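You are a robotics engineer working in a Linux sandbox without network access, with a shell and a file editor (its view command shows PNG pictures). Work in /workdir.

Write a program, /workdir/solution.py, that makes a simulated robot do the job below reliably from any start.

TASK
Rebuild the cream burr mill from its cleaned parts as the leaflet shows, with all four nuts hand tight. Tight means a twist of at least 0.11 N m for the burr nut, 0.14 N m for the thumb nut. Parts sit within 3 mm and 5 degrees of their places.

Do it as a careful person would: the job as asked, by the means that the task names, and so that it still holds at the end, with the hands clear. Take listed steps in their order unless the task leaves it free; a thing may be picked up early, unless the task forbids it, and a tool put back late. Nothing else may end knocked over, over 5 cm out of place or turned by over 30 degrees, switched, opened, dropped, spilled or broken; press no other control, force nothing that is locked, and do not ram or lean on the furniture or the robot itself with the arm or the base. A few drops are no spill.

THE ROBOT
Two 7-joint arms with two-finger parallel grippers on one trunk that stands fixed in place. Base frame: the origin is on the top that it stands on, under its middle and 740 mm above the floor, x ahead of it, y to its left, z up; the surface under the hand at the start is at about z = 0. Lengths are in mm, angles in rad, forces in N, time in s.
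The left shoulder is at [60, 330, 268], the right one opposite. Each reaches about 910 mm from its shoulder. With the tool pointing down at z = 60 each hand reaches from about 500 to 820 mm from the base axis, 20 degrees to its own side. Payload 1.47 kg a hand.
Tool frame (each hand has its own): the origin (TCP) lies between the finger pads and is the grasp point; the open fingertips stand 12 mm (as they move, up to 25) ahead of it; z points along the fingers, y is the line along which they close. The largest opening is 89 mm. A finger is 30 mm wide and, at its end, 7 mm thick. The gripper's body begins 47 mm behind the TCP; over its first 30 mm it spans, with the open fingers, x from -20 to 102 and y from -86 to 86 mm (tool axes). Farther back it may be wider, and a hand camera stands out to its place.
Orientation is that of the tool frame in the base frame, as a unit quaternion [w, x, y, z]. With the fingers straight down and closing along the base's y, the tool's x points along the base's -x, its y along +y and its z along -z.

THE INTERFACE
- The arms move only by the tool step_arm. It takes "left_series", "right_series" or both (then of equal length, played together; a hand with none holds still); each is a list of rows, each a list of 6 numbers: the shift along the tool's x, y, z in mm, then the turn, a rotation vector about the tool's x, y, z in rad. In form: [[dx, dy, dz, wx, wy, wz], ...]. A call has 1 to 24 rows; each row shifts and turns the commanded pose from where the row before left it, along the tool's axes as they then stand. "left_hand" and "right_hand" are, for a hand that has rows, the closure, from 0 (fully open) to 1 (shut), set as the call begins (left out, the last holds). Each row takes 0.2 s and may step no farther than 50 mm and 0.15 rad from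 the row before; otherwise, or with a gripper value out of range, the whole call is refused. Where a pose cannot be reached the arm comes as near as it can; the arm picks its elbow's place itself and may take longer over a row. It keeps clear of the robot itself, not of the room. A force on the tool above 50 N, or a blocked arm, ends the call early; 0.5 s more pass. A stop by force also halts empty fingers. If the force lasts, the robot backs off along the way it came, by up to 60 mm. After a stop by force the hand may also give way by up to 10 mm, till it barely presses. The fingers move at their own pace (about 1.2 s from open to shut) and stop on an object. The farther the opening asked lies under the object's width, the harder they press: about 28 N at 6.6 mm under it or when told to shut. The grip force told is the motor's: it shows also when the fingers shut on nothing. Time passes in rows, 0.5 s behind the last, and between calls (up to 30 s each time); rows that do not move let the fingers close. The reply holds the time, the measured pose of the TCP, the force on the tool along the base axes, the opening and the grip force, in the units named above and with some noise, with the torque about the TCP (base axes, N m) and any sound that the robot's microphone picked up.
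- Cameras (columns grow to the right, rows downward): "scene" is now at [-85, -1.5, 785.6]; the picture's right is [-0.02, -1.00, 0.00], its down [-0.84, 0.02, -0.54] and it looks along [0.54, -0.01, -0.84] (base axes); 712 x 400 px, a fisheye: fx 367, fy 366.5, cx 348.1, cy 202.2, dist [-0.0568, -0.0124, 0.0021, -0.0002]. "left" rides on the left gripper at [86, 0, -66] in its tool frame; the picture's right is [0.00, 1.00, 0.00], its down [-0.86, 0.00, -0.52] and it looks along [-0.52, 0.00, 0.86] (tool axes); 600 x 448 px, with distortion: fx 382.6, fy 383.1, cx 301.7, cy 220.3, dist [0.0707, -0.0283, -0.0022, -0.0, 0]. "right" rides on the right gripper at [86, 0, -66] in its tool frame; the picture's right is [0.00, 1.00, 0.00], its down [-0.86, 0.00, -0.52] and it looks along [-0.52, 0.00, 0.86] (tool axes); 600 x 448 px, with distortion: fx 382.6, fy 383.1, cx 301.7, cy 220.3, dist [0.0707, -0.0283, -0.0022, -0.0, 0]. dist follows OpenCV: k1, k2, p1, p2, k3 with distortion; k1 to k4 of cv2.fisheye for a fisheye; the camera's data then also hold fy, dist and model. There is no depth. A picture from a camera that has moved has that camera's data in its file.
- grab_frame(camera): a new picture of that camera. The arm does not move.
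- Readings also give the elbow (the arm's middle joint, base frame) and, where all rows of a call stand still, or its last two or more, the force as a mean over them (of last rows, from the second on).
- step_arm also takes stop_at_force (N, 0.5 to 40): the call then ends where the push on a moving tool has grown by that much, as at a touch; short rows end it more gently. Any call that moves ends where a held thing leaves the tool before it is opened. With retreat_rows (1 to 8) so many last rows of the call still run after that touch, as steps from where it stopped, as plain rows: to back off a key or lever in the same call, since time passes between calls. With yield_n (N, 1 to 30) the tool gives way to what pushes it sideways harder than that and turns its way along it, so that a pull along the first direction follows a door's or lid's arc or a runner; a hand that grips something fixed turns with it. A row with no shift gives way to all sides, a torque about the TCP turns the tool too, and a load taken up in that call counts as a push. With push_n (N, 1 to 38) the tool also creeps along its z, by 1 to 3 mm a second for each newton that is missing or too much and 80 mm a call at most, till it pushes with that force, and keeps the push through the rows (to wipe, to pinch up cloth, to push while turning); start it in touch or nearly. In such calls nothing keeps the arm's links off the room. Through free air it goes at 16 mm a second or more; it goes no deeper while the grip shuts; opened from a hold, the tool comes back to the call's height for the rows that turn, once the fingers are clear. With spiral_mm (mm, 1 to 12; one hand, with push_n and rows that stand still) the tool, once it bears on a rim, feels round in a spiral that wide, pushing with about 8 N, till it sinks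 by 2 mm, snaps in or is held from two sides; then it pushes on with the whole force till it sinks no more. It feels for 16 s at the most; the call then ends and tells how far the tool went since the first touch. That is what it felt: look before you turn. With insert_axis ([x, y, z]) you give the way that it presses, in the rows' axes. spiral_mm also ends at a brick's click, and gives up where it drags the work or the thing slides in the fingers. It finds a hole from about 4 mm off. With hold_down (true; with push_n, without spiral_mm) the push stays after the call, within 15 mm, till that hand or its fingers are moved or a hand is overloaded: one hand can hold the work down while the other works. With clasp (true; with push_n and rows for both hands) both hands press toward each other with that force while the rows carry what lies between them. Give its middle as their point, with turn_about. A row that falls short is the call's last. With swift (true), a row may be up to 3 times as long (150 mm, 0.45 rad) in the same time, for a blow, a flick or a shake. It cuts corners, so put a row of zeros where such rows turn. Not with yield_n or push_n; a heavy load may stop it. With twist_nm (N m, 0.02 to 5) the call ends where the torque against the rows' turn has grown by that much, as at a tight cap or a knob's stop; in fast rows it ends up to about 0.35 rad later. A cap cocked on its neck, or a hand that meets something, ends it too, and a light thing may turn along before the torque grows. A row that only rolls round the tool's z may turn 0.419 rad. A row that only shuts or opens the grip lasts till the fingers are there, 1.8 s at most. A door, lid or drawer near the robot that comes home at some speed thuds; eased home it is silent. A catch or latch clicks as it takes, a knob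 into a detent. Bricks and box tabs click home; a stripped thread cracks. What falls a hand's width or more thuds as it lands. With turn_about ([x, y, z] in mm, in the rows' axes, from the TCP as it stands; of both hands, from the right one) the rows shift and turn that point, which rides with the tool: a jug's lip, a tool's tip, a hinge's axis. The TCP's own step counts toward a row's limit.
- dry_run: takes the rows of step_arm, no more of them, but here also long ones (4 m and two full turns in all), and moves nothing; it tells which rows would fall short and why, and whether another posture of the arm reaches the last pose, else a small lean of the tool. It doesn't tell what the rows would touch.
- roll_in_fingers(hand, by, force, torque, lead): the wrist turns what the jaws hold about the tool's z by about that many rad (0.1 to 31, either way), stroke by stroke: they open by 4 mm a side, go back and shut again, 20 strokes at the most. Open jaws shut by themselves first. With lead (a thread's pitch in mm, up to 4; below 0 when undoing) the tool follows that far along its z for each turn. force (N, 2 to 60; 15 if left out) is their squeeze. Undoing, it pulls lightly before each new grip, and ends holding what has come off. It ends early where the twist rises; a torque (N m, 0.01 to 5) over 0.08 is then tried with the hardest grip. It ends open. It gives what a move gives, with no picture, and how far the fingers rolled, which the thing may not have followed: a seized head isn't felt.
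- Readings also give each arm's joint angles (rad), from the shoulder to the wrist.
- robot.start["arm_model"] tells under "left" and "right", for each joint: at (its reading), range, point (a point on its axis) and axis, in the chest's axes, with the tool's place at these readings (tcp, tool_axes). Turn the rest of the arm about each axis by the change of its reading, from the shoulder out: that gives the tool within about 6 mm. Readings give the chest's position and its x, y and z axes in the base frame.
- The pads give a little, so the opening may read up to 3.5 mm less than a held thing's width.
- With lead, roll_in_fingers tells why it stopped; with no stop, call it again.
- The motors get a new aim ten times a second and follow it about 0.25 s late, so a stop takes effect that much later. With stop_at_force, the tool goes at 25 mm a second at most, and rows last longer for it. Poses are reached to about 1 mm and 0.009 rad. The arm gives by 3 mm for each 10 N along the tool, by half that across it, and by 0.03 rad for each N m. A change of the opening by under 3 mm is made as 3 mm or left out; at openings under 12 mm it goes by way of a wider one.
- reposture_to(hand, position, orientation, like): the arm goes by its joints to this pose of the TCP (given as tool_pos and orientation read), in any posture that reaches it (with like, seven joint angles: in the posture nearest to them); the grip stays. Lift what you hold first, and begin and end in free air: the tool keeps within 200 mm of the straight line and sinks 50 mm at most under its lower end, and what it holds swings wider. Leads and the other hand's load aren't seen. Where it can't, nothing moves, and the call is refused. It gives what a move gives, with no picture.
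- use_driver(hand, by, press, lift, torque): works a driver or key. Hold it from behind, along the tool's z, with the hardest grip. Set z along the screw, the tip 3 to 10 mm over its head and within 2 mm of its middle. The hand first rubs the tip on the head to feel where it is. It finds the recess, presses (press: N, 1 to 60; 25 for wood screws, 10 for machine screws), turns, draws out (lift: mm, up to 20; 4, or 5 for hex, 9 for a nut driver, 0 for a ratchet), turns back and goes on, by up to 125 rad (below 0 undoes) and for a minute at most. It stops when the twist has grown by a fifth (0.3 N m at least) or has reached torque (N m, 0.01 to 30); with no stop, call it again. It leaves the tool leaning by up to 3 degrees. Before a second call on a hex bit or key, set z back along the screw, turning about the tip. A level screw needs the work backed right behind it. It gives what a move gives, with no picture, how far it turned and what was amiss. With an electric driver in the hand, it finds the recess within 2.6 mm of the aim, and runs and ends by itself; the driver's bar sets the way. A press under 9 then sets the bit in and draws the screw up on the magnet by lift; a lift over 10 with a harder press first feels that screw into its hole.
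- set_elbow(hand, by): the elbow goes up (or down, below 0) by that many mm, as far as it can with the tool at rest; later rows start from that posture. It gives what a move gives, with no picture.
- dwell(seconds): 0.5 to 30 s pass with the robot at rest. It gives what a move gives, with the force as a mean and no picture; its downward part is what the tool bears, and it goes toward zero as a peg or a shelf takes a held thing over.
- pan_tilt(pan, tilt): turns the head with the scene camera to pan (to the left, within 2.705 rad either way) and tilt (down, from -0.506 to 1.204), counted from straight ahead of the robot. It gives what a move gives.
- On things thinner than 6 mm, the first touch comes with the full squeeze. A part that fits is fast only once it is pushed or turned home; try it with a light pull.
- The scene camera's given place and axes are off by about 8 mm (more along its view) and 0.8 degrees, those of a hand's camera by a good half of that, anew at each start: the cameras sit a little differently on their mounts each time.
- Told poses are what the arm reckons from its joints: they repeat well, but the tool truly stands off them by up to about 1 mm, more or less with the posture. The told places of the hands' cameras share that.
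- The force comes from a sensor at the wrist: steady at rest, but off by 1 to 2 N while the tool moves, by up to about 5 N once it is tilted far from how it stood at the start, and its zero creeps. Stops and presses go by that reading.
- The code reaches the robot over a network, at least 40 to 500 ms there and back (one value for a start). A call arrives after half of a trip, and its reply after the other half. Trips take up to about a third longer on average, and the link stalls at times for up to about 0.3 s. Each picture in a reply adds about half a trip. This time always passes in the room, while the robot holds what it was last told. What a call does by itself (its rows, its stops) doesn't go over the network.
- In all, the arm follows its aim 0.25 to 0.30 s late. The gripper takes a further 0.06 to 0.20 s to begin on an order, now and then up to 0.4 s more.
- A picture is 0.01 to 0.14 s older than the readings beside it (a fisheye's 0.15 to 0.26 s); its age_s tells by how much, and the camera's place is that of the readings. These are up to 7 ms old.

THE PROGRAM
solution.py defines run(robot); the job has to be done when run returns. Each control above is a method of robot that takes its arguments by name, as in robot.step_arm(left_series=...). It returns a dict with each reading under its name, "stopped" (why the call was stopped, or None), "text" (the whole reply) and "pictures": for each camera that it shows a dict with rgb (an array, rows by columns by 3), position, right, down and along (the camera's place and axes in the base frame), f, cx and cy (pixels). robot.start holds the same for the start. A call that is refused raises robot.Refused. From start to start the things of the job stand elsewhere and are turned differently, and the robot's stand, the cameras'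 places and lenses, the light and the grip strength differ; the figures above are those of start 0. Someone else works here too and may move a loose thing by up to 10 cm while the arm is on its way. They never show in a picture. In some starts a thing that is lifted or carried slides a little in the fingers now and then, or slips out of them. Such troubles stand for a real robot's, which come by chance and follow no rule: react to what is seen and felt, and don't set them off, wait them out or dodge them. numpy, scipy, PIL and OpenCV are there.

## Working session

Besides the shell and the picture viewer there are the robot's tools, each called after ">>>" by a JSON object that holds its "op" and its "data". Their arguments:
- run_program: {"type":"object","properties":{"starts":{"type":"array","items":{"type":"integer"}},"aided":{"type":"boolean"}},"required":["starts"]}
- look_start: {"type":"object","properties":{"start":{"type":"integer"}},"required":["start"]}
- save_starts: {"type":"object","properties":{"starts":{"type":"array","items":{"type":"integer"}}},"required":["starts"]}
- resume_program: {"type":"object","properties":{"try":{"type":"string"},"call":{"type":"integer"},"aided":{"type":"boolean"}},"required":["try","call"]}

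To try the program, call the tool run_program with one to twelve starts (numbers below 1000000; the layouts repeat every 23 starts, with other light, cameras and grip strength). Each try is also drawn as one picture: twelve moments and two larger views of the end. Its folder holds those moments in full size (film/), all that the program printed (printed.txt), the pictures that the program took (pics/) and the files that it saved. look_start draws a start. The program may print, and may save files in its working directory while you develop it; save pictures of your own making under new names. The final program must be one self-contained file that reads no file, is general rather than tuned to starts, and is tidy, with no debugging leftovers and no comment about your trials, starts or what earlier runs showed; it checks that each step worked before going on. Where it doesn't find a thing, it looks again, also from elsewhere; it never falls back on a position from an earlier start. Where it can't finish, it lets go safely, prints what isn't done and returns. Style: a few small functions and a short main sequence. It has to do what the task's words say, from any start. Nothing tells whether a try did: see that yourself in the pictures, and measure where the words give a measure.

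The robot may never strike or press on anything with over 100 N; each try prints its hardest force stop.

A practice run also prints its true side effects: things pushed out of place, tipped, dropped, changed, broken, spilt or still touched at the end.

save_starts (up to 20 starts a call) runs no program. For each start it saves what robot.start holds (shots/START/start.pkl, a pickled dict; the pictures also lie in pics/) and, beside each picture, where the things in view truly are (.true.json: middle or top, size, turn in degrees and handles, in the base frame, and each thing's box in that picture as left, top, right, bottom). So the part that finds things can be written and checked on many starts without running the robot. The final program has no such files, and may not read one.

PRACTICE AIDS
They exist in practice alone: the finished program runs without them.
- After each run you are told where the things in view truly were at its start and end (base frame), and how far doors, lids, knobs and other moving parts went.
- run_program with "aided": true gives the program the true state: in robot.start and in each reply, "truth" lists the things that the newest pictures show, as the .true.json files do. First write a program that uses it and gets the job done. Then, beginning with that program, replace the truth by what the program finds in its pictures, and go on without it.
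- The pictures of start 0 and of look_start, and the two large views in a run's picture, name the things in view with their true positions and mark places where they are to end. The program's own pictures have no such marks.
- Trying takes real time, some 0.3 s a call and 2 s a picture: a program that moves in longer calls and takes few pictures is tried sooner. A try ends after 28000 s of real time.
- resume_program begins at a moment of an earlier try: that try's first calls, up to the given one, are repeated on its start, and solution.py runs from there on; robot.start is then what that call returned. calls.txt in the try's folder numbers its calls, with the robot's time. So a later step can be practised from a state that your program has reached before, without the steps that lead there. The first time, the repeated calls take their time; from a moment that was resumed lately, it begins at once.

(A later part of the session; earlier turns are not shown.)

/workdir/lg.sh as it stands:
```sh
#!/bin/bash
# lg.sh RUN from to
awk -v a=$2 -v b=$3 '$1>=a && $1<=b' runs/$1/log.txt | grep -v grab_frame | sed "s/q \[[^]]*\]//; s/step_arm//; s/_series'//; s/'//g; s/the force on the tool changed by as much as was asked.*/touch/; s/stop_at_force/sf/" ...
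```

>>> {"op": "run_program", "data": {"starts": [8,9,22,3,7,38,24,23,25,35,36,39], "aided": true}}

```text
start 8: the program ran to its end; ended at 2310 s after 1180 calls; force stops 0; side effects: none; picture: runs/043_start8/film.png
truly, at the start (base frame, mm): burr mill middle [267.0, 251.0, 86.0], turned 46.0 degrees; dosing cup middle [531.0, 230.0, 26.0], turned -178.0 degrees; chute middle [157.0, 180.0, 17.0], turned 63.0 degrees; sweeper wheel middle [420.0, 137.0, 7.0], turned 90.0 degrees; cone burr middle [-38.0, 151.0, 10.0], turned 64.0 degrees; burr carrier middle [475.0, 381.0, 8.0], turned -55.0 degrees; ring burr middle [582.0, 412.0, 11.0], turned 135.0 degrees; spacer middle [576.0, 538.0, 8.0], turned -32.0 degrees; bean tube middle [191.0, 110.0, 35.0], turned 137.0 degrees; bean tube stopper middle [72.0, -144.0, 15.0], turned -100.0 degrees; burr nut middle [146.0, -92.0, 9.0], turned -22.0 degrees; thumb nut middle [448.0, 525.0, 13.0], turned -163.0 degrees; thumb nut middle [411.0, 319.0, 13.0], turned 153.0 degrees; leaflet middle [209.0, 642.0, 133.0], turned 48.0 degrees
truly, at the end (base frame, mm): burr mill middle [286.0, 227.0, 86.0], turned 41.0 degrees; dosing cup middle [327.0, 181.0, 40.0], turned 148.0 degrees; chute middle [317.0, 193.0, 92.0], turned 41.0 degrees; burr carrier middle [274.0, 253.0, 149.0], turned -79.0 degrees; bean tube middle [265.0, 252.0, 192.0], turned 104.0 degrees; bean tube stopper middle [265.0, 252.0, 234.0], turned 179.0 degrees; thumb nut middle [250.0, 210.0, 158.0], turned 160.0 degrees; thumb nut middle [235.0, 285.0, 158.0], turned 163.0 degrees
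spacer: the arm did not keep to its way (stopped in row 1 (right hand): the held thing left the tool; the commanded pose is now the measured one); trying again
thumb nut: it is not to be seen; trying again
ring burr: the arm did not keep to its way (stopped in row 4 (left hand): the held thing left the tool; the commanded pose is now the measured one); trying again
stopper: the arm did not keep to its way (stopped in row 5 (left hand): the held thing left the tool; the commanded pose is now the measured one); trying again
The mill is rebuilt.

start 9: the program ran to its end; ended at 2436 s after 1418 calls; force stops 0; side effects: pressed on left wall with the arm or base; picture: runs/043_start9/film.png
truly, at the start (base frame, mm): burr mill middle [227.0, 262.0, 86.0], turned 46.0 degrees; dosing cup middle [29.0, 180.0, 26.0], turned 82.0 degrees; chute middle [432.0, 172.0, 17.0], turned 126.0 degrees; sweeper wheel middle [315.0, 367.0, 7.0], turned 27.0 degrees; cone burr middle [358.0, 182.0, 10.0], turned -23.0 degrees; burr carrier middle [727.0, 364.0, 8.0], turned -28.0 degrees; ring burr middle [395.0, 505.0, 11.0], turned -124.0 degrees; spacer middle [442.0, 292.0, 8.0], turned -71.0 degrees; spacer middle [594.0, 355.0, 8.0], turned -54.0 degrees; spacer middle [515.0, 563.0, 8.0], turned 174.0 degrees; bean tube middle [191.0, 26.0, 35.0], turned 58.0 degrees; bean tube stopper middle [348.0, 31.0, 15.0], turned -89.0 degrees; burr nut middle [143.0, -30.0, 9.0], turned 159.0 degrees; thumb nut middle [555.0, 547.0, 13.0], turned 94.0 degrees; thumb nut middle [349.0, 414.0, 13.0], turned 133.0 degrees; thumb nut middle [455.0, 63.0, 13.0], turned 24.0 degrees
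truly, at the end (base frame, mm): burr mill middle [263.0, 266.0, 86.0], turned 61.0 degrees; dosing cup middle [317.0, 238.0, 40.0], turned 116.0 degrees; chute middle [304.0, 245.0, 92.0], turned 61.0 degrees; burr carrier middle [226.0, 286.0, 149.0], turned 61.0 degrees; ring burr middle [234.0, 282.0, 157.0], turned -108.0 degrees; bean tube middle [234.0, 282.0, 192.0], turned 58.0 degrees; bean tube stopper middle [234.0, 283.0, 234.0], turned -58.0 degrees; thumb nut middle [196.0, 303.0, 158.0], turned 42.0 degrees; thumb nut middle [235.0, 238.0, 158.0], turned 57.0 degrees
cone burr: it is not where it was; trying again
ring burr: it has caught on the rim; trying again
ring burr: it has caught on the rim; trying again
ring burr: it has caught on the rim; trying again
ring burr: it has caught on the rim; trying again
The mill is rebuilt.

start 22: the program ran to its end; ended at 2076 s after 1090 calls; force stops 0; side effects: none; picture: runs/043_start22/film.png
truly, at the start (base frame, mm): burr mill middle [187.0, -201.0, 86.0], turned 90.0 degrees; dosing cup middle [278.0, 230.0, 26.0], turned 83.0 degrees; chute middle [183.0, 124.0, 17.0], turned -14.0 degrees; sweeper wheel middle [363.0, -92.0, 7.0], turned 64.0 degrees; cone burr middle [474.0, 34.0, 10.0], turned -64.0 degrees; burr carrier middle [182.0, -48.0, 8.0], turned -132.0 degrees; ring burr middle [340.0, -196.0, 11.0], turned 140.0 degrees; spacer middle [379.0, -407.0, 8.0], turned -113.0 degrees; bean tube middle [439.0, 458.0, 35.0], turned 38.0 degrees; bean tube stopper middle [540.0, 147.0, 15.0], turned -54.0 degrees; burr nut middle [365.0, 7.0, 9.0], turned 85.0 degrees; thumb nut middle [410.0, -288.0, 13.0], turned -106.0 degrees; thumb nut middle [351.0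, -334.0, 13.0], turned -140.0 degrees; leaflet middle [616.0, -366.0, 133.0], turned -91.0 degrees
truly, at the end (base frame, mm): burr mill middle [187.0, -201.0, 86.0], turned 90.0 degrees; dosing cup middle [247.0, -202.0, 40.0], turned 14.0 degrees; chute middle [233.0, -202.0, 92.0], turned 90.0 degrees; sweeper wheel middle [153.0, -201.0, 132.0], turned 49.0 degrees; cone burr middle [153.0, -201.0, 149.0], turned -92.0 degrees; burr carrier middle [139.0, -196.0, 153.0], turned 80.0 degrees; ring burr middle [409.0, -272.0, 11.0], turned 156.0 degrees; spacer middle [176.0, -164.0, 133.0], turned 37.0 degrees; spacer middle [175.0, -240.0, 133.0], turned -38.0 degrees; bean tube middle [439.0, 458.0, 35.0], turned 38.0 degrees; bean tube stopper middle [540.0, 147.0, 15.0], turned -54.0 degrees; burr nut middle [154.0, -201.0, 168.0], turned 161.0 degrees; thumb nut middle [201.0, -186.0, 135.0], turned 162.0 degrees; thumb nut middle [110.0, -201.0, 160.0], turned -118.0 degrees
cone burr: it is not where it was; trying again
thumb nut: it is not between the fingers; trying again
thumb nut: it is not between the fingers; trying again
thumb nut: it is not between the fingers; trying again
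thumb nut: it is not between the fingers; trying again
thumb nut: the arm did not keep to its way (stopped in row 1 (right hand): the held thing left the tool; the commanded pose is now the measured one); trying again
thumb nut: no hand gets at it; trying again
thumb nut: no hand gets at it; trying again
thumb nut: it is not between the fingers; trying again
thumb nut: it is not between the fingers; trying again
Not done: thumb nut, thumb nut, ring burr, bean tube, stopper

start 3: the program ran to its end; ended at 1471 s after 905 calls; force stops 0; side effects: none; picture: runs/043_start3/film.png
truly, at the start (base frame, mm): burr mill middle [365.0, 142.0, 86.0], turned -87.0 degrees; dosing cup middle [148.0, 52.0, 26.0], turned 135.0 degrees; chute middle [137.0, 205.0, 17.0], turned 161.0 degrees; burr carrier middle [425.0, -86.0, 8.0], turned -59.0 degrees; ring burr middle [430.0, -290.0, 11.0], turned -151.0 degrees; spacer middle [325.0, -300.0, 8.0], turned -16.0 degrees; bean tube middle [314.0, 635.0, 35.0], turned -32.0 degrees; bean tube stopper middle [437.0, 297.0, 15.0], turned -35.0 degrees; burr nut middle [423.0, 555.0, 9.0], turned 60.0 degrees; thumb nut middle [134.0, -55.0, 13.0], turned -128.0 degrees; thumb nut middle [222.0, 1.0, 13.0], turned -174.0 degrees; thumb nut middle [267.0, -175.0, 13.0], turned -108.0 degrees; leaflet middle [658.0, -113.0, 133.0], turned -87.0 degrees
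truly, at the end (base frame, mm): burr mill middle [365.0, 142.0, 86.0], turned -87.0 degrees; dosing cup middle [303.0, 139.0, 40.0], turned -57.0 degrees; chute middle [318.0, 140.0, 92.0], turned -87.0 degrees; burr carrier middle [408.0, 144.0, 149.0], turned -87.0 degrees; spacer middle [442.0, 146.0, 133.0], turned 158.0 degrees; spacer middle [378.0, 104.0, 133.0], turned 133.0 degrees; bean tube middle [398.0, 143.0, 192.0], turned -68.0 degrees; bean tube stopper middle [398.0, 143.0, 234.0], turned -62.0 degrees; thumb nut middle [374.0, 181.0, 158.0], turned 18.0 degrees; thumb nut middle [442.0, 146.0, 158.0], turned -142.0 degrees; thumb nut middle [378.0, 105.0, 158.0], turned -112.0 degrees
burr nut: it is not where it was; trying again
bean tube: the arm did not keep to its way (stopped in row 5 (left hand): the held thing left the tool; the commanded pose is now the measured one); trying again
The mill is rebuilt.

start 7: the program ran to its end; ended at 3877 s after 1944 calls; force stops 0; side effects: none; picture: runs/043_start7/film.png
truly, at the start (base frame, mm): burr mill middle [380.0, -203.0, 86.0], turned -72.0 degrees; dosing cup middle [225.0, 29.0, 26.0], turned -78.0 degrees; chute middle [158.0, 203.0, 17.0], turned -100.0 degrees; sweeper wheel middle [258.0, -60.0, 7.0], turned -173.0 degrees; cone burr middle [516.0, -73.0, 10.0], turned -8.0 degrees; burr carrier middle [421.0, -398.0, 8.0], turned -127.0 degrees; ring burr middle [272.0, -486.0, 11.0], turned -36.0 degrees; spacer middle [365.0, -534.0, 8.0], turned 122.0 degrees; spacer middle [403.0, -638.0, 8.0], turned 94.0 degrees; spacer middle [114.0, -543.0, 8.0], turned 71.0 degrees; bean tube middle [335.0, 112.0, 35.0], turned 134.0 degrees; bean tube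 stopper middle [426.0, 238.0, 15.0], turned -104.0 degrees; burr nut middle [513.0, 78.0, 9.0], turned -32.0 degrees; thumb nut middle [239.0, -145.0, 13.0], turned -15.0 degrees; thumb nut middle [201.0, -372.0, 13.0], turned -76.0 degrees; thumb nut middle [237.0, -320.0, 13.0], turned 21.0 degrees
truly, at the end (base frame, mm): burr mill middle [384.0, -193.0, 86.0], turned -79.0 degrees; dosing cup middle [323.0, -204.0, 40.0], turned 180.0 degrees; chute middle [338.0, -202.0, 92.0], turned -79.0 degrees; cone burr middle [416.0, -186.0, 149.0], turned -34.0 degrees; burr carrier middle [425.0, -185.0, 149.0], turned -79.0 degrees; ring burr middle [272.0, -486.0, 11.0], turned -36.0 degrees; bean tube middle [335.0, 112.0, 35.0], turned 134.0 degrees; bean tube stopper middle [426.0, 238.0, 15.0], turned -104.0 degrees; burr nut middle [416.0, -186.0, 168.0], turned -74.0 degrees; thumb nut middle [459.0, -177.0, 162.0], turned -107.0 degrees; thumb nut middle [387.0, -153.0, 158.0], turned 143.0 degrees; thumb nut middle [375.0, -172.0, 136.0], turned -36.0 degrees
spacer: it has slipped out of the fingers; trying again
thumb nut: the mill is not where it was; trying again
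thumb nut: the arm did not keep to its way (stopped in row 4 (left hand): the held thing left the tool; the commanded pose is now the measured one); trying again
thumb nut: it is not between the fingers; trying again
thumb nut: it is not between the fingers; trying again
thumb nut: it is not to be seen; trying again
thumb nut: it is not to be seen; trying again
thumb nut: it is not to be seen; trying again
thumb nut: it is not to be seen; trying again
thumb nut: no hand gets at it; trying again
thumb nut: no hand gets at it; trying again
thumb nut: no hand gets at it; trying again
thumb nut: no hand gets at it; trying again
thumb nut: it is not to be seen; trying again
Not done: thumb nut, ring burr, bean tube, stopper

start 38: the program ran to its end; ended at 1693 s after 818 calls; force stops 0; side effects: none; picture: runs/043_start38/film.png
truly, at the start (base frame, mm): burr mill middle [315.0, -142.0, 86.0], turned -42.0 degrees; dosing cup middle [-52.0, 121.0, 26.0], turned -54.0 degrees; chute middle [88.0, -197.0, 17.0], turned -33.0 degrees; sweeper wheel middle [461.0, 9.0, 7.0], turned -43.0 degrees; cone burr middle [169.0, 71.0, 10.0], turned -35.0 degrees; burr carrier middle [492.0, -150.0, 8.0], turned -47.0 degrees; ring burr middle [226.0, -300.0, 11.0], turned 15.0 degrees; spacer middle [447.0, -304.0, 8.0], turned -62.0 degrees; spacer middle [485.0, -251.0, 8.0], turned -100.0 degrees; spacer middle [489.0, -348.0, 8.0], turned 47.0 degrees; bean tube middle [48.0, 139.0, 35.0], turned -61.0 degrees; bean tube stopper middle [-29.0, -160.0, 15.0], turned 75.0 degrees; burr nut middle [105.0, -19.0, 9.0], turned -46.0 degrees; thumb nut middle [377.0, -267.0, 13.0], turned -177.0 degrees; thumb nut middle [534.0, -270.0, 13.0],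 turned -14.0 degrees; thumb nut middle [356.0, -378.0, 13.0], turned -70.0 degrees
truly, at the end (base frame, mm): burr mill middle [314.0, -141.0, 86.0], turned -43.0 degrees; dosing cup middle [274.0, -187.0, 40.0], turned 128.0 degrees; chute middle [283.0, -176.0, 92.0], turned -43.0 degrees; burr carrier middle [344.0, -110.0, 149.0], turned -43.0 degrees; spacer middle [367.0, -85.0, 133.0], turned -20.0 degrees; bean tube middle [338.0, -118.0, 192.0], turned -149.0 degrees; bean tube stopper middle [338.0, -118.0, 234.0], turned 122.0 degrees; thumb nut middle [367.0, -85.0, 158.0], turned -150.0 degrees; thumb nut middle [294.0, -107.0, 158.0], turned 15.0 degrees; thumb nut middle [350.0, -159.0, 158.0], turned -28.0 degrees
The mill is rebuilt.

start 24: the program ran to its end; ended at 2012 s after 1059 calls; force stops 0; side effects: none; picture: runs/043_start24/film.png
truly, at the start (base frame, mm): burr mill middle [296.0, -222.0, 86.0], turned -45.0 degrees; dosing cup middle [97.0, -52.0, 26.0], turned -30.0 degrees; chute middle [51.0, -231.0, 17.0], turned 117.0 degrees; sweeper wheel middle [278.0, -88.0, 7.0], turned 43.0 degrees; cone burr middle [-90.0, -185.0, 10.0], turned -77.0 degrees; burr carrier middle [539.0, -358.0, 8.0], turned 46.0 degrees; ring burr middle [477.0, -543.0, 11.0], turned 63.0 degrees; spacer middle [458.0, -204.0, 8.0], turned -22.0 degrees; bean tube middle [131.0, 57.0, 35.0], turned 40.0 degrees; bean tube stopper middle [77.0, 141.0, 15.0], turned -172.0 degrees; thumb nut middle [376.0, -562.0, 13.0], turned -106.0 degrees; thumb nut middle [392.0, -323.0, 13.0], turned -153.0 degrees; thumb nut middle [488.0, -172.0, 13.0], turned 123.0 degrees; leaflet middle [733.0, -154.0, 133.0], turned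 -44.0 degrees
truly, at the end (base frame, mm): burr mill middle [296.0, -222.0, 86.0], turned -45.0 degrees; dosing cup middle [254.0, -265.0, 40.0], turned -93.0 degrees; chute middle [263.0, -255.0, 92.0], turned -45.0 degrees; sweeper wheel middle [319.0, -199.0, 132.0], turned 14.0 degrees; cone burr middle [319.0, -199.0, 149.0], turned -16.0 degrees; burr carrier middle [310.0, -195.0, 149.0], turned 75.0 degrees; spacer middle [331.0, -241.0, 133.0], turned -20.0 degrees; spacer middle [350.0, -167.0, 133.0], turned -23.0 degrees; spacer middle [276.0, -187.0, 133.0], turned 7.0 degrees; bean tube middle [320.0, -198.0, 192.0], turned 146.0 degrees; bean tube stopper middle [320.0, -197.0, 234.0], turned 143.0 degrees; thumb nut middle [331.0, -241.0, 158.0], turned -92.0 degrees; thumb nut middle [350.0, -167.0, 158.0], turned -51.0 degrees; thumb nut middle [276.0, -187.0, 158.0], turned 120.0 degrees
dosing cup: it is not where it was; trying again
spacer: the arm did not keep to its way (stopped in row 4 (left hand): the held thing left the tool; the commanded pose is now the measured one); trying again
spacer: it has slipped out of the fingers; trying again
The mill is rebuilt.

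start 23: the program ran to its end; ended at 1481 s after 896 calls; force stops 0; side effects: none; picture: runs/043_start23/film.png
truly, at the start (base frame, mm): burr mill middle [274.0, -129.0, 86.0], turned 32.0 degrees; dosing cup middle [151.0, 116.0, 26.0], turned 50.0 degrees; chute middle [102.0, 173.0, 17.0], turned 73.0 degrees; sweeper wheel middle [121.0, -246.0, 7.0], turned 1.0 degrees; cone burr middle [-52.0, -149.0, 10.0], turned 176.0 degrees; burr carrier middle [322.0, -512.0, 8.0], turned 143.0 degrees; ring burr middle [604.0, -549.0, 11.0], turned -174.0 degrees; spacer middle [416.0, -205.0, 8.0], turned -141.0 degrees; spacer middle [552.0, -478.0, 8.0], turned 43.0 degrees; spacer middle [407.0, -383.0, 8.0], turned 30.0 degrees; bean tube middle [55.0, -103.0, 35.0], turned 34.0 degrees; bean tube stopper middle [108.0, 36.0, 15.0], turned -155.0 degrees; burr nut middle [33.0, 92.0, 9.0], turned 97.0 degrees; thumb nut middle [448.0, -296.0, 13.0], turned 81.0 degrees; thumb nut middle [402.0, -28.0, 13.0], turned -152.0 degrees; leaflet middle [659.0, -138.0, 133.0], turned -47.0 degrees
truly, at the end (base frame, mm): burr mill middle [274.0, -129.0, 86.0], turned 32.0 degrees; dosing cup middle [307.0, -181.0, 40.0], turned -113.0 degrees; chute middle [299.0, -169.0, 92.0], turned 32.0 degrees; sweeper wheel middle [257.0, -101.0, 132.0], turned -132.0 degrees; cone burr middle [256.0, -101.0, 149.0], turned -120.0 degrees; burr carrier middle [266.0, -101.0, 149.0], turned -88.0 degrees; spacer middle [301.0, -100.0, 133.0], turned -11.0 degrees; spacer middle [236.0, -140.0, 133.0], turned 38.0 degrees; bean tube middle [257.0, -101.0, 192.0], turned -143.0 degrees; bean tube stopper middle [257.0, -101.0, 234.0], turned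 -167.0 degrees; burr nut middle [256.0, -101.0, 168.0], turned 85.0 degrees; thumb nut middle [236.0, -140.0, 158.0], turned 119.0 degrees; thumb nut middle [233.0, -64.0, 158.0], turned 52.0 degrees
burr nut: it is not where it was; trying again
The mill is rebuilt.

start 25: the program ran to its end; ended at 1283 s after 800 calls; force stops 0; side effects: none; picture: runs/043_start25/film.png
truly, at the start (base frame, mm): burr mill middle [416.0, -218.0, 86.0], turned -106.0 degrees; dosing cup middle [135.0, -108.0, 26.0], turned -9.0 degrees; chute middle [544.0, -63.0, 17.0], turned 77.0 degrees; sweeper wheel middle [317.0, -91.0, 7.0], turned -90.0 degrees; cone burr middle [184.0, -222.0, 10.0], turned 46.0 degrees; burr carrier middle [354.0, -415.0, 8.0], turned 48.0 degrees; ring burr middle [232.0, -391.0, 11.0], turned 110.0 degrees; spacer middle [448.0, -506.0, 8.0], turned 155.0 degrees; spacer middle [168.0, -386.0, 8.0], turned -153.0 degrees; spacer middle [175.0, -603.0, 8.0], turned -117.0 degrees; bean tube middle [422.0, 234.0, 35.0], turned -76.0 degrees; bean tube stopper middle [328.0, 176.0, 15.0], turned 106.0 degrees; burr nut middle [177.0, 42.0, 9.0], turned 14.0 degrees; thumb nut middle [180.0, -692.0, 13.0], turned 106.0 degrees; thumb nut middle [374.0, -593.0, 13.0], turned 116.0 degrees; thumb nut middle [363.0, -646.0, 13.0], turned 77.0 degrees
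truly, at the end (base frame, mm): burr mill middle [415.0, -219.0, 86.0], turned -106.0 degrees; dosing cup middle [356.0, -202.0, 40.0], turned -130.0 degrees; chute middle [370.0, -206.0, 92.0], turned -106.0 degrees; sweeper wheel middle [447.0, -228.0, 132.0], turned -75.0 degrees; cone burr middle [447.0, -228.0, 149.0], turned -60.0 degrees; burr carrier middle [441.0, -234.0, 149.0], turned 134.0 degrees; bean tube middle [449.0, -226.0, 192.0], turned -120.0 degrees; bean tube stopper middle [449.0, -227.0, 235.0], turned 62.0 degrees; thumb nut middle [416.0, -258.0, 158.0], turned 145.0 degrees; thumb nut middle [436.0, -185.0, 158.0], turned 132.0 degrees
chute: the mill is not where it was; trying again
The mill is rebuilt.

start 35: the program ran to its end; ended at 2005 s after 1048 calls; force stops 0; side effects: none; picture: runs/043_start35/film.png
truly, at the start (base frame, mm): burr mill middle [433.0, 129.0, 86.0], turned -94.0 degrees; dosing cup middle [539.0, 389.0, 26.0], turned -16.0 degrees; chute middle [329.0, 595.0, 17.0], turned -122.0 degrees; sweeper wheel middle [302.0, 269.0, 7.0], turned -46.0 degrees; cone burr middle [483.0, 502.0, 10.0], turned 18.0 degrees; burr carrier middle [329.0, -52.0, 8.0], turned -129.0 degrees; ring burr middle [184.0, -88.0, 11.0], turned -159.0 degrees; spacer middle [425.0, -128.0, 8.0], turned -69.0 degrees; spacer middle [132.0, -210.0, 8.0], turned 7.0 degrees; bean tube middle [396.0, 425.0, 35.0], turned -28.0 degrees; bean tube stopper middle [149.0, 255.0, 15.0], turned 21.0 degrees; thumb nut middle [280.0, -208.0, 13.0], turned -57.0 degrees; thumb nut middle [279.0, -259.0, 13.0], turned -140.0 degrees; thumb nut middle [143.0, 31.0, 13.0], turned 3.0 degrees; leaflet middle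 [570.0, -253.0, 133.0], turned -89.0 degrees
truly, at the end (base frame, mm): burr mill middle [433.0, 129.0, 86.0], turned -94.0 degrees; dosing cup middle [371.0, 134.0, 40.0], turned 161.0 degrees; chute middle [386.0, 133.0, 92.0], turned -94.0 degrees; burr carrier middle [475.0, 126.0, 149.0], turned -94.0 degrees; spacer middle [441.0, 90.0, 133.0], turned -149.0 degrees; bean tube middle [465.0, 127.0, 192.0], turned -75.0 degrees; bean tube stopper middle [465.0, 127.0, 234.0], turned 29.0 degrees; thumb nut middle [447.0, 166.0, 158.0], turned -16.0 degrees; thumb nut middle [441.0, 90.0, 158.0], turned -117.0 degrees; thumb nut middle [510.0, 124.0, 158.0], turned -94.0 degrees
stopper: the arm did not keep to its way (stopped in row 3 (left hand): the held thing left the tool; the commanded pose is now the measured one); trying again
stopper: it does not go home; trying again
stopper: it does not go home; trying again
stopper: it does not go home; trying again
The mill is rebuilt.

start 36: the program ran to its end; ended at 1334 s after 796 calls; force stops 0; side effects: none; picture: runs/043_start36/film.png
truly, at the start (base frame, mm): burr mill middle [393.0, -231.0, 86.0], turned -91.0 degrees; dosing cup middle [192.0, -205.0, 26.0], turned -90.0 degrees; chute middle [88.0, -175.0, 17.0], turned -100.0 degrees; sweeper wheel middle [223.0, -54.0, 7.0], turned -70.0 degrees; cone burr middle [153.0, 204.0, 10.0], turned -3.0 degrees; burr carrier middle [340.0, -376.0, 8.0], turned 87.0 degrees; spacer middle [445.0, -124.0, 8.0], turned 70.0 degrees; spacer middle [451.0, -500.0, 8.0], turned 5.0 degrees; spacer middle [292.0, -636.0, 8.0], turned -122.0 degrees; bean tube middle [360.0, 80.0, 35.0], turned 63.0 degrees; bean tube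 stopper middle [394.0, 205.0, 15.0], turned 35.0 degrees; burr nut middle [318.0, -122.0, 9.0], turned 73.0 degrees; thumb nut middle [337.0, -518.0, 13.0], turned -37.0 degrees; thumb nut middle [351.0, -700.0, 13.0], turned -106.0 degrees; thumb nut middle [459.0, -372.0, 13.0], turned 70.0 degrees; leaflet middle [631.0, -555.0, 133.0], turned -80.0 degrees
truly, at the end (base frame, mm): burr mill middle [393.0, -231.0, 86.0], turned -91.0 degrees; dosing cup middle [333.0, -230.0, 40.0], turned 167.0 degrees; chute middle [347.0, -230.0, 92.0], turned -91.0 degrees; sweeper wheel middle [426.0, -231.0, 132.0], turned -71.0 degrees; cone burr middle [426.0, -231.0, 149.0], turned 28.0 degrees; burr carrier middle [421.0, -223.0, 149.0], turned 29.0 degrees; spacer middle [470.0, -233.0, 133.0], turned 66.0 degrees; bean tube middle [426.0, -232.0, 192.0], turned 17.0 degrees; bean tube stopper middle [427.0, -232.0, 234.0], turned -11.0 degrees; burr nut middle [426.0, -232.0, 168.0], turned 8.0 degrees; thumb nut middle [405.0, -193.0, 158.0], turned 20.0 degrees; thumb nut middle [403.0, -269.0, 158.0], turned -36.0 degrees
spacer: it has slipped out of the fingers; trying again
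spacer: it is not where it was; trying again
The mill is rebuilt.

start 39: the program ran to its end; ended at 1364 s after 791 calls; force stops 0; side effects: none; picture: runs/043_start39/film.png
truly, at the start (base frame, mm): burr mill middle [416.0, 114.0, 86.0], turned -146.0 degrees; dosing cup middle [241.0, 166.0, 26.0], turned 97.0 degrees; chute middle [550.0, 425.0, 17.0], turned -104.0 degrees; sweeper wheel middle [118.0, 226.0, 7.0], turned -70.0 degrees; cone burr middle [216.0, 256.0, 10.0], turned 102.0 degrees; burr carrier middle [404.0, -314.0, 8.0], turned -114.0 degrees; ring burr middle [252.0, 63.0, 11.0], turned -54.0 degrees; spacer middle [241.0, -104.0, 8.0], turned -145.0 degrees; spacer middle [481.0, -187.0, 8.0], turned -140.0 degrees; bean tube stopper middle [293.0, 349.0, 15.0], turned -166.0 degrees; burr nut middle [416.0, 455.0, 9.0], turned 112.0 degrees; thumb nut middle [417.0, -86.0, 13.0], turned 8.0 degrees; thumb nut middle [118.0, -141.0, 13.0], turned 165.0 degrees; thumb nut middle [244.0, -222.0, 13.0], turned -153.0 degrees
truly, at the end (base frame, mm): burr mill middle [415.0, 114.0, 86.0], turned -146.0 degrees; dosing cup middle [381.0, 165.0, 40.0], turned -153.0 degrees; chute middle [389.0, 152.0, 92.0], turned -146.0 degrees; burr carrier middle [439.0, 79.0, 149.0], turned -146.0 degrees; spacer middle [453.0, 126.0, 133.0], turned 177.0 degrees; bean tube middle [434.0, 87.0, 192.0], turned 103.0 degrees; bean tube stopper middle [434.0, 86.0, 234.0], turned 153.0 degrees; thumb nut middle [459.0, 50.0, 158.0], turned 23.0 degrees; thumb nut middle [390.0, 83.0, 158.0], turned -153.0 degrees; thumb nut middle [453.0, 126.0, 158.0], turned -107.0 degrees
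The mill is rebuilt.
```

```bash
cd /workdir; grep -c CRASH runs/043_*/ev.txt | tr '\n' ' '; echo; awk '/STEP 9 /{c++} c' runs/043_start22/ev.txt | grep -v "spot\|took" | cut -c1-130 | head -70
```

```text
runs/043_start22/ev.txt:0 runs/043_start23/ev.txt:0 runs/043_start24/ev.txt:0 runs/043_start25/ev.txt:0 runs/043_start3/ev.txt:0 runs/043_start35/ev.txt:0 runs/043_start36/ev.txt:0 runs/043_start38/ev.txt:0 runs/043_start39/ev.txt:0 runs/043_start7/ev.txt:0 runs/043_start8/ev.txt:0 runs/043_start9/ev.txt:0 
487 STEP 9 thumb nut t=941 real=1126
487  take left pitch -0.3 cost 0.6 [ 214.9 -394.7]
510   lower -0.10073124517779064 F [0.  0.  0.5]
512  take right pitch 0.0 cost 0.5 [ 351.4 -333.5]
532   lower 0.20194224466479227 F [-0.7 -1.2  0.6]
534  take left pitch 0.0 cost 0.9 [ 410. -230.]
558   grip [-0.1  0.1  1. ] t0 e(-0.4,0.4,1.4) TILT1 0.53/0.65
558   mill [-1.   0.2  0. ] e(-0.6,0.4,0.0) y0.1 0.68/0.23 seat [0. 0. 0.]
561   grip [0. 0. 0.] t0 e(0.8,0.0,1.0) TILT1 0.46/0.65
561   mill [0.3 0.  0. ] e(-0.4,0.5,0.0) y0.1 0.63/0.23 seat [0. 0. 0.]
563   lower [ -0.1  43.5 151. ] F [-0.2  0.1  1. ]
606   screwed 43 calls Tz -0.03
609   seat thumb [-0.1  0.2  2.1] t2 0.58/1.00 0.49/1.00 true e(-0.7,0.3,-0.4)
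609 STEP 10 thumb nut t=1188 real=1540
609  take left pitch 0.0 cost 0.7 [ 410.1 -287.3]
636   grip [0. 0. 0.] t0 e(-0.3,-0.0,-0.6) 0.36/0.63
636   mill [ 0.3 -0.4  0. ] e(-0.1,-0.0,0.0) y-0.0 0.59/0.26 seat [0. 0. 0.]
640   grip [ 0.  0. -0.] t0 e(-0.1,-0.1,-0.1) TILT1 0.36/0.63
640   mill [-0.   0.2  0. ] e(-0.1,0.2,0.0) y0.0 0.47/0.29 seat [0. 0. 0.]
642   lower [-38.  -21.6 153.7] F [-0.2 -0.2  0.7]
644   lower [-37.7 -22.5 151.5] F [ 0.  -0.4  0.5]
651   x screw_down it is not between the fingers
653   x fit it is not between the fingers
653   x carry_out it is not between the fingers
653 STEP 10 thumb nut t=1270 real=1697
657   mill [-0.  -0.2  0. ] e(-0.1,-0.1,0.0) y-0.0 0.57/0.26 seat [0. 0. 0.]
664   x take_again it is not between the fingers
665   x fit it is not between the fingers
665   x carry_out it is not between the fingers
678 found 3 []
678 STEP 10 thumb nut t=1311 real=1753
678  take left pitch 0.0 cost 0.4 [ 450. -190.]
688   exam thumb nut -> thumb nut 0.9 e(0.7,1.4,0.0) 0.53/1.00
703   grip [0. 0. 0.] t0 e(-0.4,-0.4,-0.6) 0.20/0.63
703   mill [-0.3  0.1  0. ] e(-0.4,-0.0,0.0) y-0.1 0.59/0.27 seat [0. 0. 0.]
706   grip [0. 0. 0.] t0 e(-0.6,-0.6,-0.4) 0.20/0.63
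706   mill [ 0.1 -0.1  0. ] e(-0.3,-0.1,0.0) y-0.0 0.47/0.29 seat [0. 0. 0.]
708   lower [-38.5 -22.5 153. ] F [-0.3  0.1  0.7]
717 ! step_arm heard: thud
718   x screw_down it is not between the fingers
720   x fit it is not between the fingers
720   x carry_out it is not between the fingers
720 STEP 10 thumb nut t=1389 real=1879
724   mill [ 0.2 -0.   0. ] e(-0.1,-0.1,0.0) y-0.0 0.55/0.25 seat [0. 0. 0.]
730   x take_again it is not between the fingers
731   x fit it is not between the fingers
731   x carry_out it is not between the fingers
740 found 3 [('thumb nut*1', 'e(180.1,-129.6,-119.0) y-103.8 TILT77')]
793 survey 16 pics, missing []
793 STEP 10 thumb nut t=1508 real=1993
793  take right pitch 0.3 cost 1.5 [ 378.8 -320.7]
804   exam thumb nut*1 -> thumb nut*1 2.5 e(-0.5,0.4,3.0) y-0.5 TILT90 0.50/1.00
821   lower -0.6963385246981382 F [-2.8 -1.7  1.3]
823  take right pitch 0.0 cost 0.3 [ 410. -310.]
833   exam thumb nut -> thumb nut 1.0 e(-0.9,0.3,0.0) 0.59/1.00
845 ! step_arm stopped in row 1 (right hand): the held thing left the tool
845   x set_down the arm did not keep to its way (stopped in row 1 (right hand): the held thing left the tool; the commanded pose 
845   x carry_out the arm did not keep to its way (stopped in row 1 (right hand): the held thing left the tool; the commanded pose
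858 found 2 []
858 STEP 10 thumb nut t=1628 real=2098
858   x stand_up no hand gets at it
858   x carry_out no hand gets at it
867 found 2 []
867 STEP 10 thumb nut t=1646 real=2113
867   x stand_up no hand gets at it
867   x carry_out no hand gets at it
879 found 4 [('thumb nut*1', 'e(0.4,4.6,6.0) y48.8 TILT77')]
879 STEP 10 thumb nut t=1666 real=2130
879  take left pitch 0.0 cost 1.1 [ 339.7 -196.6]
899   lower 0.10213573873232917 F [-0.5  0.2  0.5]
```

```bash
cd /workdir; awk '/STEP 9 /{c++} c' runs/043_start7/ev.txt | grep -v "took" | cut -c1-130 | head -90
```

```text
449 STEP 9 thumb nut t=886 real=1037
449  take left pitch 0.0 cost 0.3 [ 238.6 -145.8]
457   spot 0.9 e(-1.0,-0.3,0.0) 0.55/1.00 c0.78
460   spot 0.9 e(-0.9,0.7,0.0) 0.52/1.00 c0.72
463   spot 0.4 e(-0.6,0.4,0.0) 0.43/1.00 c0.79
465   spot 0.6 e(-1.0,0.0,0.0) 0.42/0.63 c0.75
477   grip [0. 0. 0.] t0 e(1.2,0.0,0.0) 0.18/0.63
477   mill [1.6 0.  0. ] e(0.3,1.1,0.0) y-0.0 0.64/0.54 seat [0. 0. 0.]
481   grip [0. 0. 0.] t0 e(1.3,-0.6,0.1) 0.18/0.63
481   mill [-0.  0.  0.] e(0.2,1.1,0.0) y-0.0 0.65/0.57 seat [0. 0. 0.]
483   lower [  0.4  44.2 155.8] F [0.7 0.1 0.7]
485   lower [  4.4  46.2 144.2] F [-0.2  0.2  1.1]
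497   screwed 12 calls Tz 0.14
500   seat thumb [ 0.1 -0.1 -0.2] t3 0.06/1.00 0.02/1.00 true e(-5.3,-1.0,-2.4)
500 STEP 10 thumb nut t=1008 real=1328
500  take left pitch 0.0 cost 0.2 [ 235.4 -318.5]
506   spot 2.6 e(0.6,-0.0,0.0) 0.48/1.00 c0.69
508   spot 0.4 e(0.3,-0.2,0.0) 0.48/1.00 c0.63
511   spot 0.1 e(0.2,-0.3,0.0) 0.53/1.00 c0.66
513   spot 0.4 e(0.3,-0.5,0.0) 0.55/0.65 c0.86
521   grip [ 0.  0. -0.] t0 e(1.1,0.1,-0.0) 0.49/0.65
521   x locate the mill is not where it was
521   x fit the mill is not where it was
521   x carry_out the mill is not where it was
527   lower 0.19957583497013331 F [0.3 0.9 0.5]
529 STEP 10 thumb nut t=1064 real=1374
529  take left pitch 0.0 cost 0.0 [365.   5.]
537   exam thumb nut -> thumb nut 0.4 e(-0.3,1.2,0.0) 0.45/1.00
538   spot 0.8 e(0.1,1.9,0.0) 0.59/1.00 c0.94
540   spot 1.0 e(0.3,0.9,0.0) 0.53/1.00 c0.87
543   spot 0.0 e(0.3,0.9,0.0) 0.52/1.00 c0.82
545   spot 0.6 e(-0.7,0.6,-0.0) 0.52/0.64 c0.87
548 ! step_arm heard: thud | stopped in row 4 (left hand): the held thing left the tool
548   x fit the arm did not keep to its way (stopped in row 4 (left hand): the held thing left the tool; the commanded pose is now
548   x carry_out the arm did not keep to its way (stopped in row 4 (left hand): the held thing left the tool; the commanded pose 
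559 found 2 [('thumb nut*3', 'e(-6.6,-6.1,3.0) y10.4 TILT90')]
559 STEP 10 thumb nut t=1116 real=1418
559  take right pitch 0.3 cost 0.9 [529.2  33.2]
569   exam thumb nut*3 -> thumb nut*1 8.4 e(-0.5,-0.3,3.0) y-0.3 TILT90 0.44/1.00
570   spot* 0.2 e(-0.5,-0.5,3.0) y0.5 TILT90 0.45/1.00 c0.88
570   x take it stands otherwise than it seemed
570   x stand_up it stands otherwise than it seemed
570  take right pitch 0.3 cost 0.5 [535.5  38.5]
578   exam thumb nut*1 -> thumb nut*1 0.5 e(-0.2,-0.1,3.0) y-0.0 TILT90 0.48/1.00
579   spot* 0.1 e(-0.3,-0.1,3.0) y0.1 TILT90 0.48/1.00 c0.89
582   spot* 0.5 e(0.2,-0.1,3.0) y0.5 TILT90 0.51/1.00 c0.85
585   spot* 0.5 e(0.1,-0.6,3.0) y0.4 TILT90 0.55/1.00 c0.86
587   spot* 0.4 e(0.7,-0.3,3.0) y-0.4 TILT90 0.51/0.53 c0.62
596   lower -0.5771631926729341 F [-0.1 -0.6 -0.3]
598  take left pitch 0.0 cost 0.3 [525.   5.]
610   exam thumb nut -> thumb nut 1.9 e(-0.1,0.9,0.0) 0.35/1.00
611   spot 0.9 e(0.6,1.3,0.0) 0.54/1.00 c0.93
614   spot 1.2 e(0.3,0.2,0.0) 0.50/1.00 c0.91
617   spot 0.4 e(0.5,-0.2,0.0) 0.50/1.00 c0.85
619   spot 0.6 e(-0.4,-0.1,-0.0) 0.49/0.63 c0.74
626   grip [0. 0. 0.] t0 e(-0.7,0.1,0.4) 0.53/0.64
626   mill [3.8 0.8 0. ] e(0.2,-8.6,0.0) y8.0 0.09/0.19 seat [0. 0. 0.]
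629   grip [0. 0. 0.] t0 e(-0.1,-0.2,-0.6) 0.50/0.63
629   mill [ 0.1 -0.7  0. ] e(0.3,-9.5,0.0) y8.2 0.10/0.17 seat [0. 0. 0.]
631   lower [-38.1 -21.6 146. ] F [0.4 0.5 1.2]
635   x screw_down it is not between the fingers
637   x fit it is not between the fingers
637   x carry_out it is not between the fingers
637 STEP 10 thumb nut t=1255 real=1561
640   mill [-0.5  6.6  0. ] e(-1.4,1.2,0.0) y0.8 0.41/0.23 seat [0. 0. 0.]
645   x take_again it is not between the fingers
646   x fit it is not between the fingers
646   x carry_out it is not between the fingers
659 found 4 []
820 survey 43 pics, missing ['thumb nut']
820 STEP 10 thumb nut t=1606 real=1907
820  take left pitch 0.3 cost 0.8 [ 200.1 -370.3]
832   exam thumb nut -> thumb nut 1.2 e(-0.3,0.7,0.0) 0.57/1.00
833   spot 0.8 e(-1.0,1.1,0.0) 0.56/1.00 c0.88
835   spot 0.7 e(-0.5,0.6,0.0) 0.56/1.00 c0.89
838   spot 1.2 e(0.4,1.4,0.0) 0.44/1.00 c0.94
840   spot 0.8 e(0.0,1.8,0.0) 0.48/0.67 c0.86
851   lower 0.40341408086826647 F [0.3 0.6 0.5]
853  take left pitch 0.0 cost 0.1 [285.   5.]
861   exam thumb nut -> thumb nut 1.5 e(-0.0,1.1,0.0) 0.53/1.00
862   spot 0.4 e(0.4,1.1,0.0) 0.57/1.00 c0.83
864   spot 0.9 e(0.5,0.2,0.0) 0.54/1.00 c0.76
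868   spot 0.8 e(-0.2,0.5,0.0) 0.51/1.00 c0.96
870   spot 0.5 e(-0.2,0.9,-0.0) 0.53/0.67 c0.94
876   grip [ 0.  0. -0.] t0 e(0.2,0.1,0.4) 0.44/0.66
876   mill [ 0.6 -1.2  0. ] e(-0.3,0.8,0.0) y0.2 0.78/0.12 seat [0. 0. 0.]
879   grip [0. 0. 0.] t0 e(0.3,0.4,-0.7) 0.50/0.67
879   mill [-0.1 -0.3  0. ] e(-0.4,0.4,0.0) y0.2 0.56/0.14 seat [0. 0. 0.]
881   lower [-38.6 -22.1 149.6] F [0.5 0.5 0.4]
919   screwed 38 calls Tz 0.02
```

```bash
cd /workdir; W=260 ./lg.sh 043_start7 476 500 | sed 's/left_hand/h/'; echo; W=230 ./lg.sh 043_start22 640 653;  W=230 ./lg.sh 043_start22 706 720
```

```text
476 938.9 reposture_to {hand: right} [  -4.6 -100.7 1023.9] F [-0.6 -0.2 -0.6] Tz 0.08 gap 65.5 0.0  
478 940.8  {left: (1, [0.3, -0.68, -0.0, -0.0, 0.0, -0.0]), sf: 6} [ -0.2  43.8 237.4] F [ 0.   0.5 -0.2] Tz 0.0 gap 21.3 22.3  
479 942.7  {left: (3, [-0.63, 0.09, 24.8, 0.0, -0.0, -0.0]), sf: 6} [ -0.9  42.9 211.5] F [0.3 0.3 0. ] Tz 0.01 gap 21.3 23.2  
480 943.9  {left: (1, [0.37, -0.4, -1.1, 0.0, -0.0, -0.0]), sf: 6} [  0.2  43.5 213.7] F [ 0.2  0.6 -0.4] Tz 0.0 gap 21.3 22.3  
482 946.0  {left: (2, [-0.85, -0.06, 11.1, -0.0, 0.0, -0.0]), sf: 6} [ -0.8  43.1 202.3] F [ 0.4  0.5 -0.2] Tz 0.0 gap 21.3 22.5  
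483 948.2  {left: (12, [0.02, 0.03, 17.1, 0.0, 0.0, 0.0]), sf: 4} [ -0.2  43.5 196.4] F [0.7 0.1 0.7] Tz 0.01 gap 21.3 22.6  stopped in row 7 (left hand): touch
484 966.3  {left: (6, [0.0, 0.0, 0.0, 0.0, 0.0, 0.0]), push_n: 8, spiral_mm: 3} [  4.   46.2 184.9] F [-10.1   4.    7.7] Tz 0.01 gap 21.3 21.5  the left tool went since the first touch: [4.1, -3.6, -6.1]
485 967.6  {left: (1, [-0.0, 0.0, -0.31, 0.0, 0.0, 0.0]), sf: 4} [  3.9  45.9 184.8] F [-0.2  0.2  1.1] Tz 0.01 gap 21.3 22.6  stopped in row 1 (left hand): touch
486 969.1  {left: (3, [0.0, 0.0, 0.0, 0.0, 0.0, 1.2]), twist_nm: 0.12} [  3.   46.3 184.4] F [-8.2  5.6  5.5] Tz 0.05 gap 21.3 21.4  
487 972.2  {left: (8, [0.0, 0.0, 0.0, 0.0, 0.0, -2.39]), h: 0.6629213483146068} [  4.8  52.8 181.2] F [0.3 0.7 0. ] Tz 0.0 gap 30.4 0.1  
488 974.6  {left: (1, [0.0, 0.0, 0.0, 0.0, 0.0, 0.0]), h: 0.8539325842696629} [  1.6  54.1 179.8] F [-2.4  6.6  0.9] Tz -0.05 gap 21.6 22.1  
489 976.1  {left: (6, [0.0, 0.0, 0.0, 0.0, 0.0, 2.4]), twist_nm: 0.12} [  5.5  53.5 181.3] F [ 2.1 -0.7  0.6] Tz -0.02 gap 21.3 20.6  stopped in row 4 (left hand): the torque grew by the amount asked
490 982.4  {left: (21, [0.0, 0.0, 0.0, 0.0, 0.0, 0.8]), twist_nm: 0.2} [  7.2  48.7 181.1] F [-2.5 -4.1  0.2] Tz 0.07 gap 21.3 20.7  
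491 985.4  {left: (6, [0.0, 0.0, 0.0, 0.0, 0.0, -1.53]), h: 0.6629213483146068} [  4.6  53.2 179.4] F [ 0.2  0.5 -0.2] Tz 0.0 gap 30.4 0.0  
492 987.4  {left: (1, [0.0, 0.0, 0.0, 0.0, 0.0, 0.0]), h: 0.8539325842696629} [  1.7  54.1 178.7] F [-2.9  8.   0.8] Tz -0.06 gap 21.3 21.7  
493 989.0  {left: (6, [0.0, 0.0, 0.0, 0.0, 0.0, 2.4]), twist_nm: 0.12} [  6.7  54.3 179.1] F [ 6.  -5.1 -0.1] Tz 0.04 gap 21.3 21.7  stopped in row 4 (left hand): the torque grew by the amount asked
494 993.4  {left: (21, [0.0, 0.0, 0.0, 0.0, 0.0, 0.8]), twist_nm: 0.2} [  8.   51.7 179.1] F [0.4 0.7 0. ] Tz -0.04 gap 21.3 22.2  stopped in row 11 (left hand): the torque grew by the amount asked
495 995.5  {left: (5, [0.0, 0.0, 0.0, 0.0, 0.0, -1.13]), h: 0.6629213483146068} [  6.   53.4 177.2] F [0.9 5.1 0. ] Tz -0.04 gap 30.7 2.0  
496 997.0  {left: (1, [0.0, 0.0, 0.0, 0.0, 0.0, 0.0]), h: 0.8539325842696629} [  4.6  53.5 178.5] F [-1.9  9.6  3.4] Tz -0.02 gap 21.3 20.7  
497 1002.9  {left: (21, [0.0, 0.0, 0.0, 0.0, 0.0, 0.8]), twist_nm: 0.2} [  5.7  53.1 177.3] F [-0.8  6.5  0.6] Tz 0.14 gap 21.3 20.2  
498 1005.0  {left: (1, [0.0, 0.0, 0.0, 0.0, 0.0, 0.0]), h: 0.6707865168539326} [  5.   55.2 177.2] F [3.3 1.4 0. ] Tz 0.01 gap 29.1 0.0  
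499 1008.2  {left: (3, [0.16, -0.29, -59.36, 0.0, 0.0, 0.0]), sf: 10} [  7.4  51.8 238.7] F [ 0.3  0.8 -0.4] Tz 0.0 gap 29.1 0.1  

641 1237.6  {left: (1, [-0.16, -0.41, 9.9, -0.0, -0.0, 0.0]), sf: 6} [-38.7 -22.3 202.8] F [ 0.   0.1 -0.3] Tz 0.0 gap 21.2 22.7  
642 1240.2  {left: (12, [-0.08, 0.16, 17.2, 0.0, 0.0, 0.0]), sf: 4} [-38.6 -21.8 194.7] F [-0.2 -0.2  0.7] Tz -0.01 gap 21.2 22.1  stopped in row 9 (left hand): touch
643 1250.0  {left: (6, [0.0, 0.0, 0.0, 0.0, 0.0, 0.0]), push_n: 8, spiral_mm: 3} [-37.1 -22.  192.3] F [-0.1 -0.3  0.7] Tz -0.01 gap 21.2 22.1  the left tool went since the first touch: [0.0, 1.6, -2.2] | stopped in row 6 (left ha
644 1251.7  {left: (5, [-0.04, -0.18, 6.7, 0.0, 0.0, 0.0]), sf: 4} [-37.1 -22.  192.5] F [ 0.  -0.4  0.5] Tz -0.02 gap 21.2 22.0  stopped in row 4 (left hand): touch
645 1253.1  {left: (3, [0.0, 0.0, 0.0, 0.0, 0.0, 1.1]), twist_nm: 0.12} [-37.5 -22.1 192.6] F [-0.3  0.2  0.3] Tz -0.01 gap 21.2 23.0  
646 1255.8  {left: (7, [0.0, 0.0, 0.14, 0.0, 0.0, -2.0]), left_hand: 0.6629213483146068} [-37.4 -21.9 192.1] F [-0.1 -0.3  0.6] Tz -0.02 gap 29.6 0.5  
647 1257.3  {left: (1, [0.0, 0.0, 0.0, 0.0, 0.0, 0.0]), left_hand: 0.8539325842696629} [-37.6 -22.4 192.9] F [ 1.4 -0.3  2.3] Tz -0.02 gap 22.0 23.4  
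648 1259.4  {left: (6, [0.0, 0.0, 0.0, 0.0, 0.0, 2.0]), twist_nm: 0.12} [-37.3 -21.7 192.3] F [ 0.3 -0.3  0. ] Tz -0.01 gap 22.0 23.0  
649 1262.3  {left: (8, [0.0, 0.0, 0.26, 0.0, 0.0, -2.01]), left_hand: 0.6629213483146068} [-37.  -22.2 192.1] F [0.2 0.5 0.1] Tz -0.01 gap 29.9 0.2  
650 1264.0  {left: (1, [0.0, 0.0, 0.0, 0.0, 0.0, 0.0]), left_hand: 0.8539325842696629} [-36.8 -22.  192. ] F [-0.3  0.   0.1] Tz -0.01 gap 12.8 0.0  
651 1265.4  {left: (1, [0.0, 0.0, 0.0, 0.0, 0.0, 0.0]), left_hand: 0.6629213483146068} [-36.8 -22.  191.9] F [0.  0.3 0. ] Tz -0.02 gap 29.9 0.1  
652 1266.9  {left: (1, [0.0, 0.0, 0.0, 0.0, 0.0, 0.0]), left_hand: 0.5741573033707865} [-36.8 -22.  191.9] F [-0.1  0.3  0.3] Tz -0.02 gap 38.0 0.0  
653 1269.5  {left: (3, [-0.56, 0.93, -44.65, 0.0, 0.0, 0.0]), sf: 10} [-36.6 -21.8 237.6] F [-0.5  0.1 -0.1] Tz -0.01 gap 38.0 0.0  
707 1361.7  {left: (2, [0.06, -0.38, 10.6, 0.0, 0.0, 0.0]), sf: 6} [-38.  -23.4 202.9] F [-0.1 -0.1  0. ] Tz -0.02 gap 21.2 27.4  
708 1364.5  {left: (12, [-0.15, 0.03, 17.29, 0.0, 0.0, 0.0]), sf: 4} [-38.  -23.8 194. ] F [-0.3  0.1  0.7] Tz -0.01 gap 21.2 27.1  stopped in row 10 (left hand): touch
709 1366.2  {left: (4, [0.0, 0.0, 0.0, 0.0, 0.0, 1.2]), twist_nm: 0.12} [-38.  -23.8 194.1] F [-0.7 -0.2 -0.2] Tz -0.02 gap 21.2 27.4  
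710 1369.1  {left: (8, [0.0, 0.0, 0.15, 0.0, 0.0, -2.2]), left_hand: 0.6629213483146068} [-37.5 -23.7 193.5] F [-0.2  0.   0. ] Tz -0.02 gap 30.4 0.1  
711 1370.5  {left: (1, [0.0, 0.0, 0.0, 0.0, 0.0, 0.0]), left_hand: 0.8539325842696629} [-37.9 -23.4 194.3] F [-1.  -0.3  1.7] Tz -0.01 gap 21.2 22.3  
712 1372.6  {left: (6, [0.0, 0.0, 0.0, 0.0, 0.0, 2.2]), twist_nm: 0.12} [-38.  -23.6 194. ] F [ 0.3 -1.5  0.1] Tz -0.01 gap 21.2 22.4  
713 1375.7  {left: (8, [0.0, 0.0, 0.28, 0.0, 0.0, -2.2]), left_hand: 0.6629213483146068} [-37.8 -22.9 193.6] F [ 0.  -0.1  0.2] Tz -0.01 gap 29.6 0.0  
714 1377.1  {left: (1, [0.0, 0.0, 0.0, 0.0, 0.0, 0.0]), left_hand: 0.8539325842696629} [-37.7 -23.8 194.6] F [1.1 0.2 2.6] Tz -0.02 gap 21.2 23.1  
715 1379.2  {left: (6, [0.0, 0.0, 0.0, 0.0, 0.0, 2.2]), twist_nm: 0.12} [-38.1 -22.8 193.7] F [-1.2 -3.  -0.2] Tz -0.02 gap 21.2 21.9  
716 1382.0  {left: (8, [0.0, 0.0, 0.28, 0.0, 0.0, -2.2]), left_hand: 0.6629213483146068} [-37.3 -23.5 193. ] F [-0.5  0.   0.4] Tz -0.02 gap 29.6 0.0  
717 1383.5  {left: (1, [0.0, 0.0, 0.0, 0.0, 0.0, 0.0]), left_hand: 0.8539325842696629} [-37.4 -23.5 193. ] F [-0.3  0.   0.2] Tz -0.02 gap 12.8 0.0  heard: thud
718 1385.0  {left: (1, [0.0, 0.0, 0.0, 0.0, 0.0, 0.0]), left_hand: 0.6629213483146068} [-37.4 -23.5 193. ] F [-0.2 -0.2  0.1] Tz -0.02 gap 29.6 0.1  
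719 1386.3  {left: (1, [0.0, 0.0, 0.0, 0.0, 0.0, 0.0]), left_hand: 0.5775280898876405} [-37.4 -23.5 192.9] F [-0.3 -0.2  0.2] Tz -0.02 gap 37.7 0.1  
720 1389.0  {left: (3, [0.56, 0.17, -43.66, 0.0, 0.0, 0.0]), sf: 10} [-36.9 -23.6 237.1] F [-0.4 -0.4 -0.4] Tz -0.02 gap 37.7 0.0  
```

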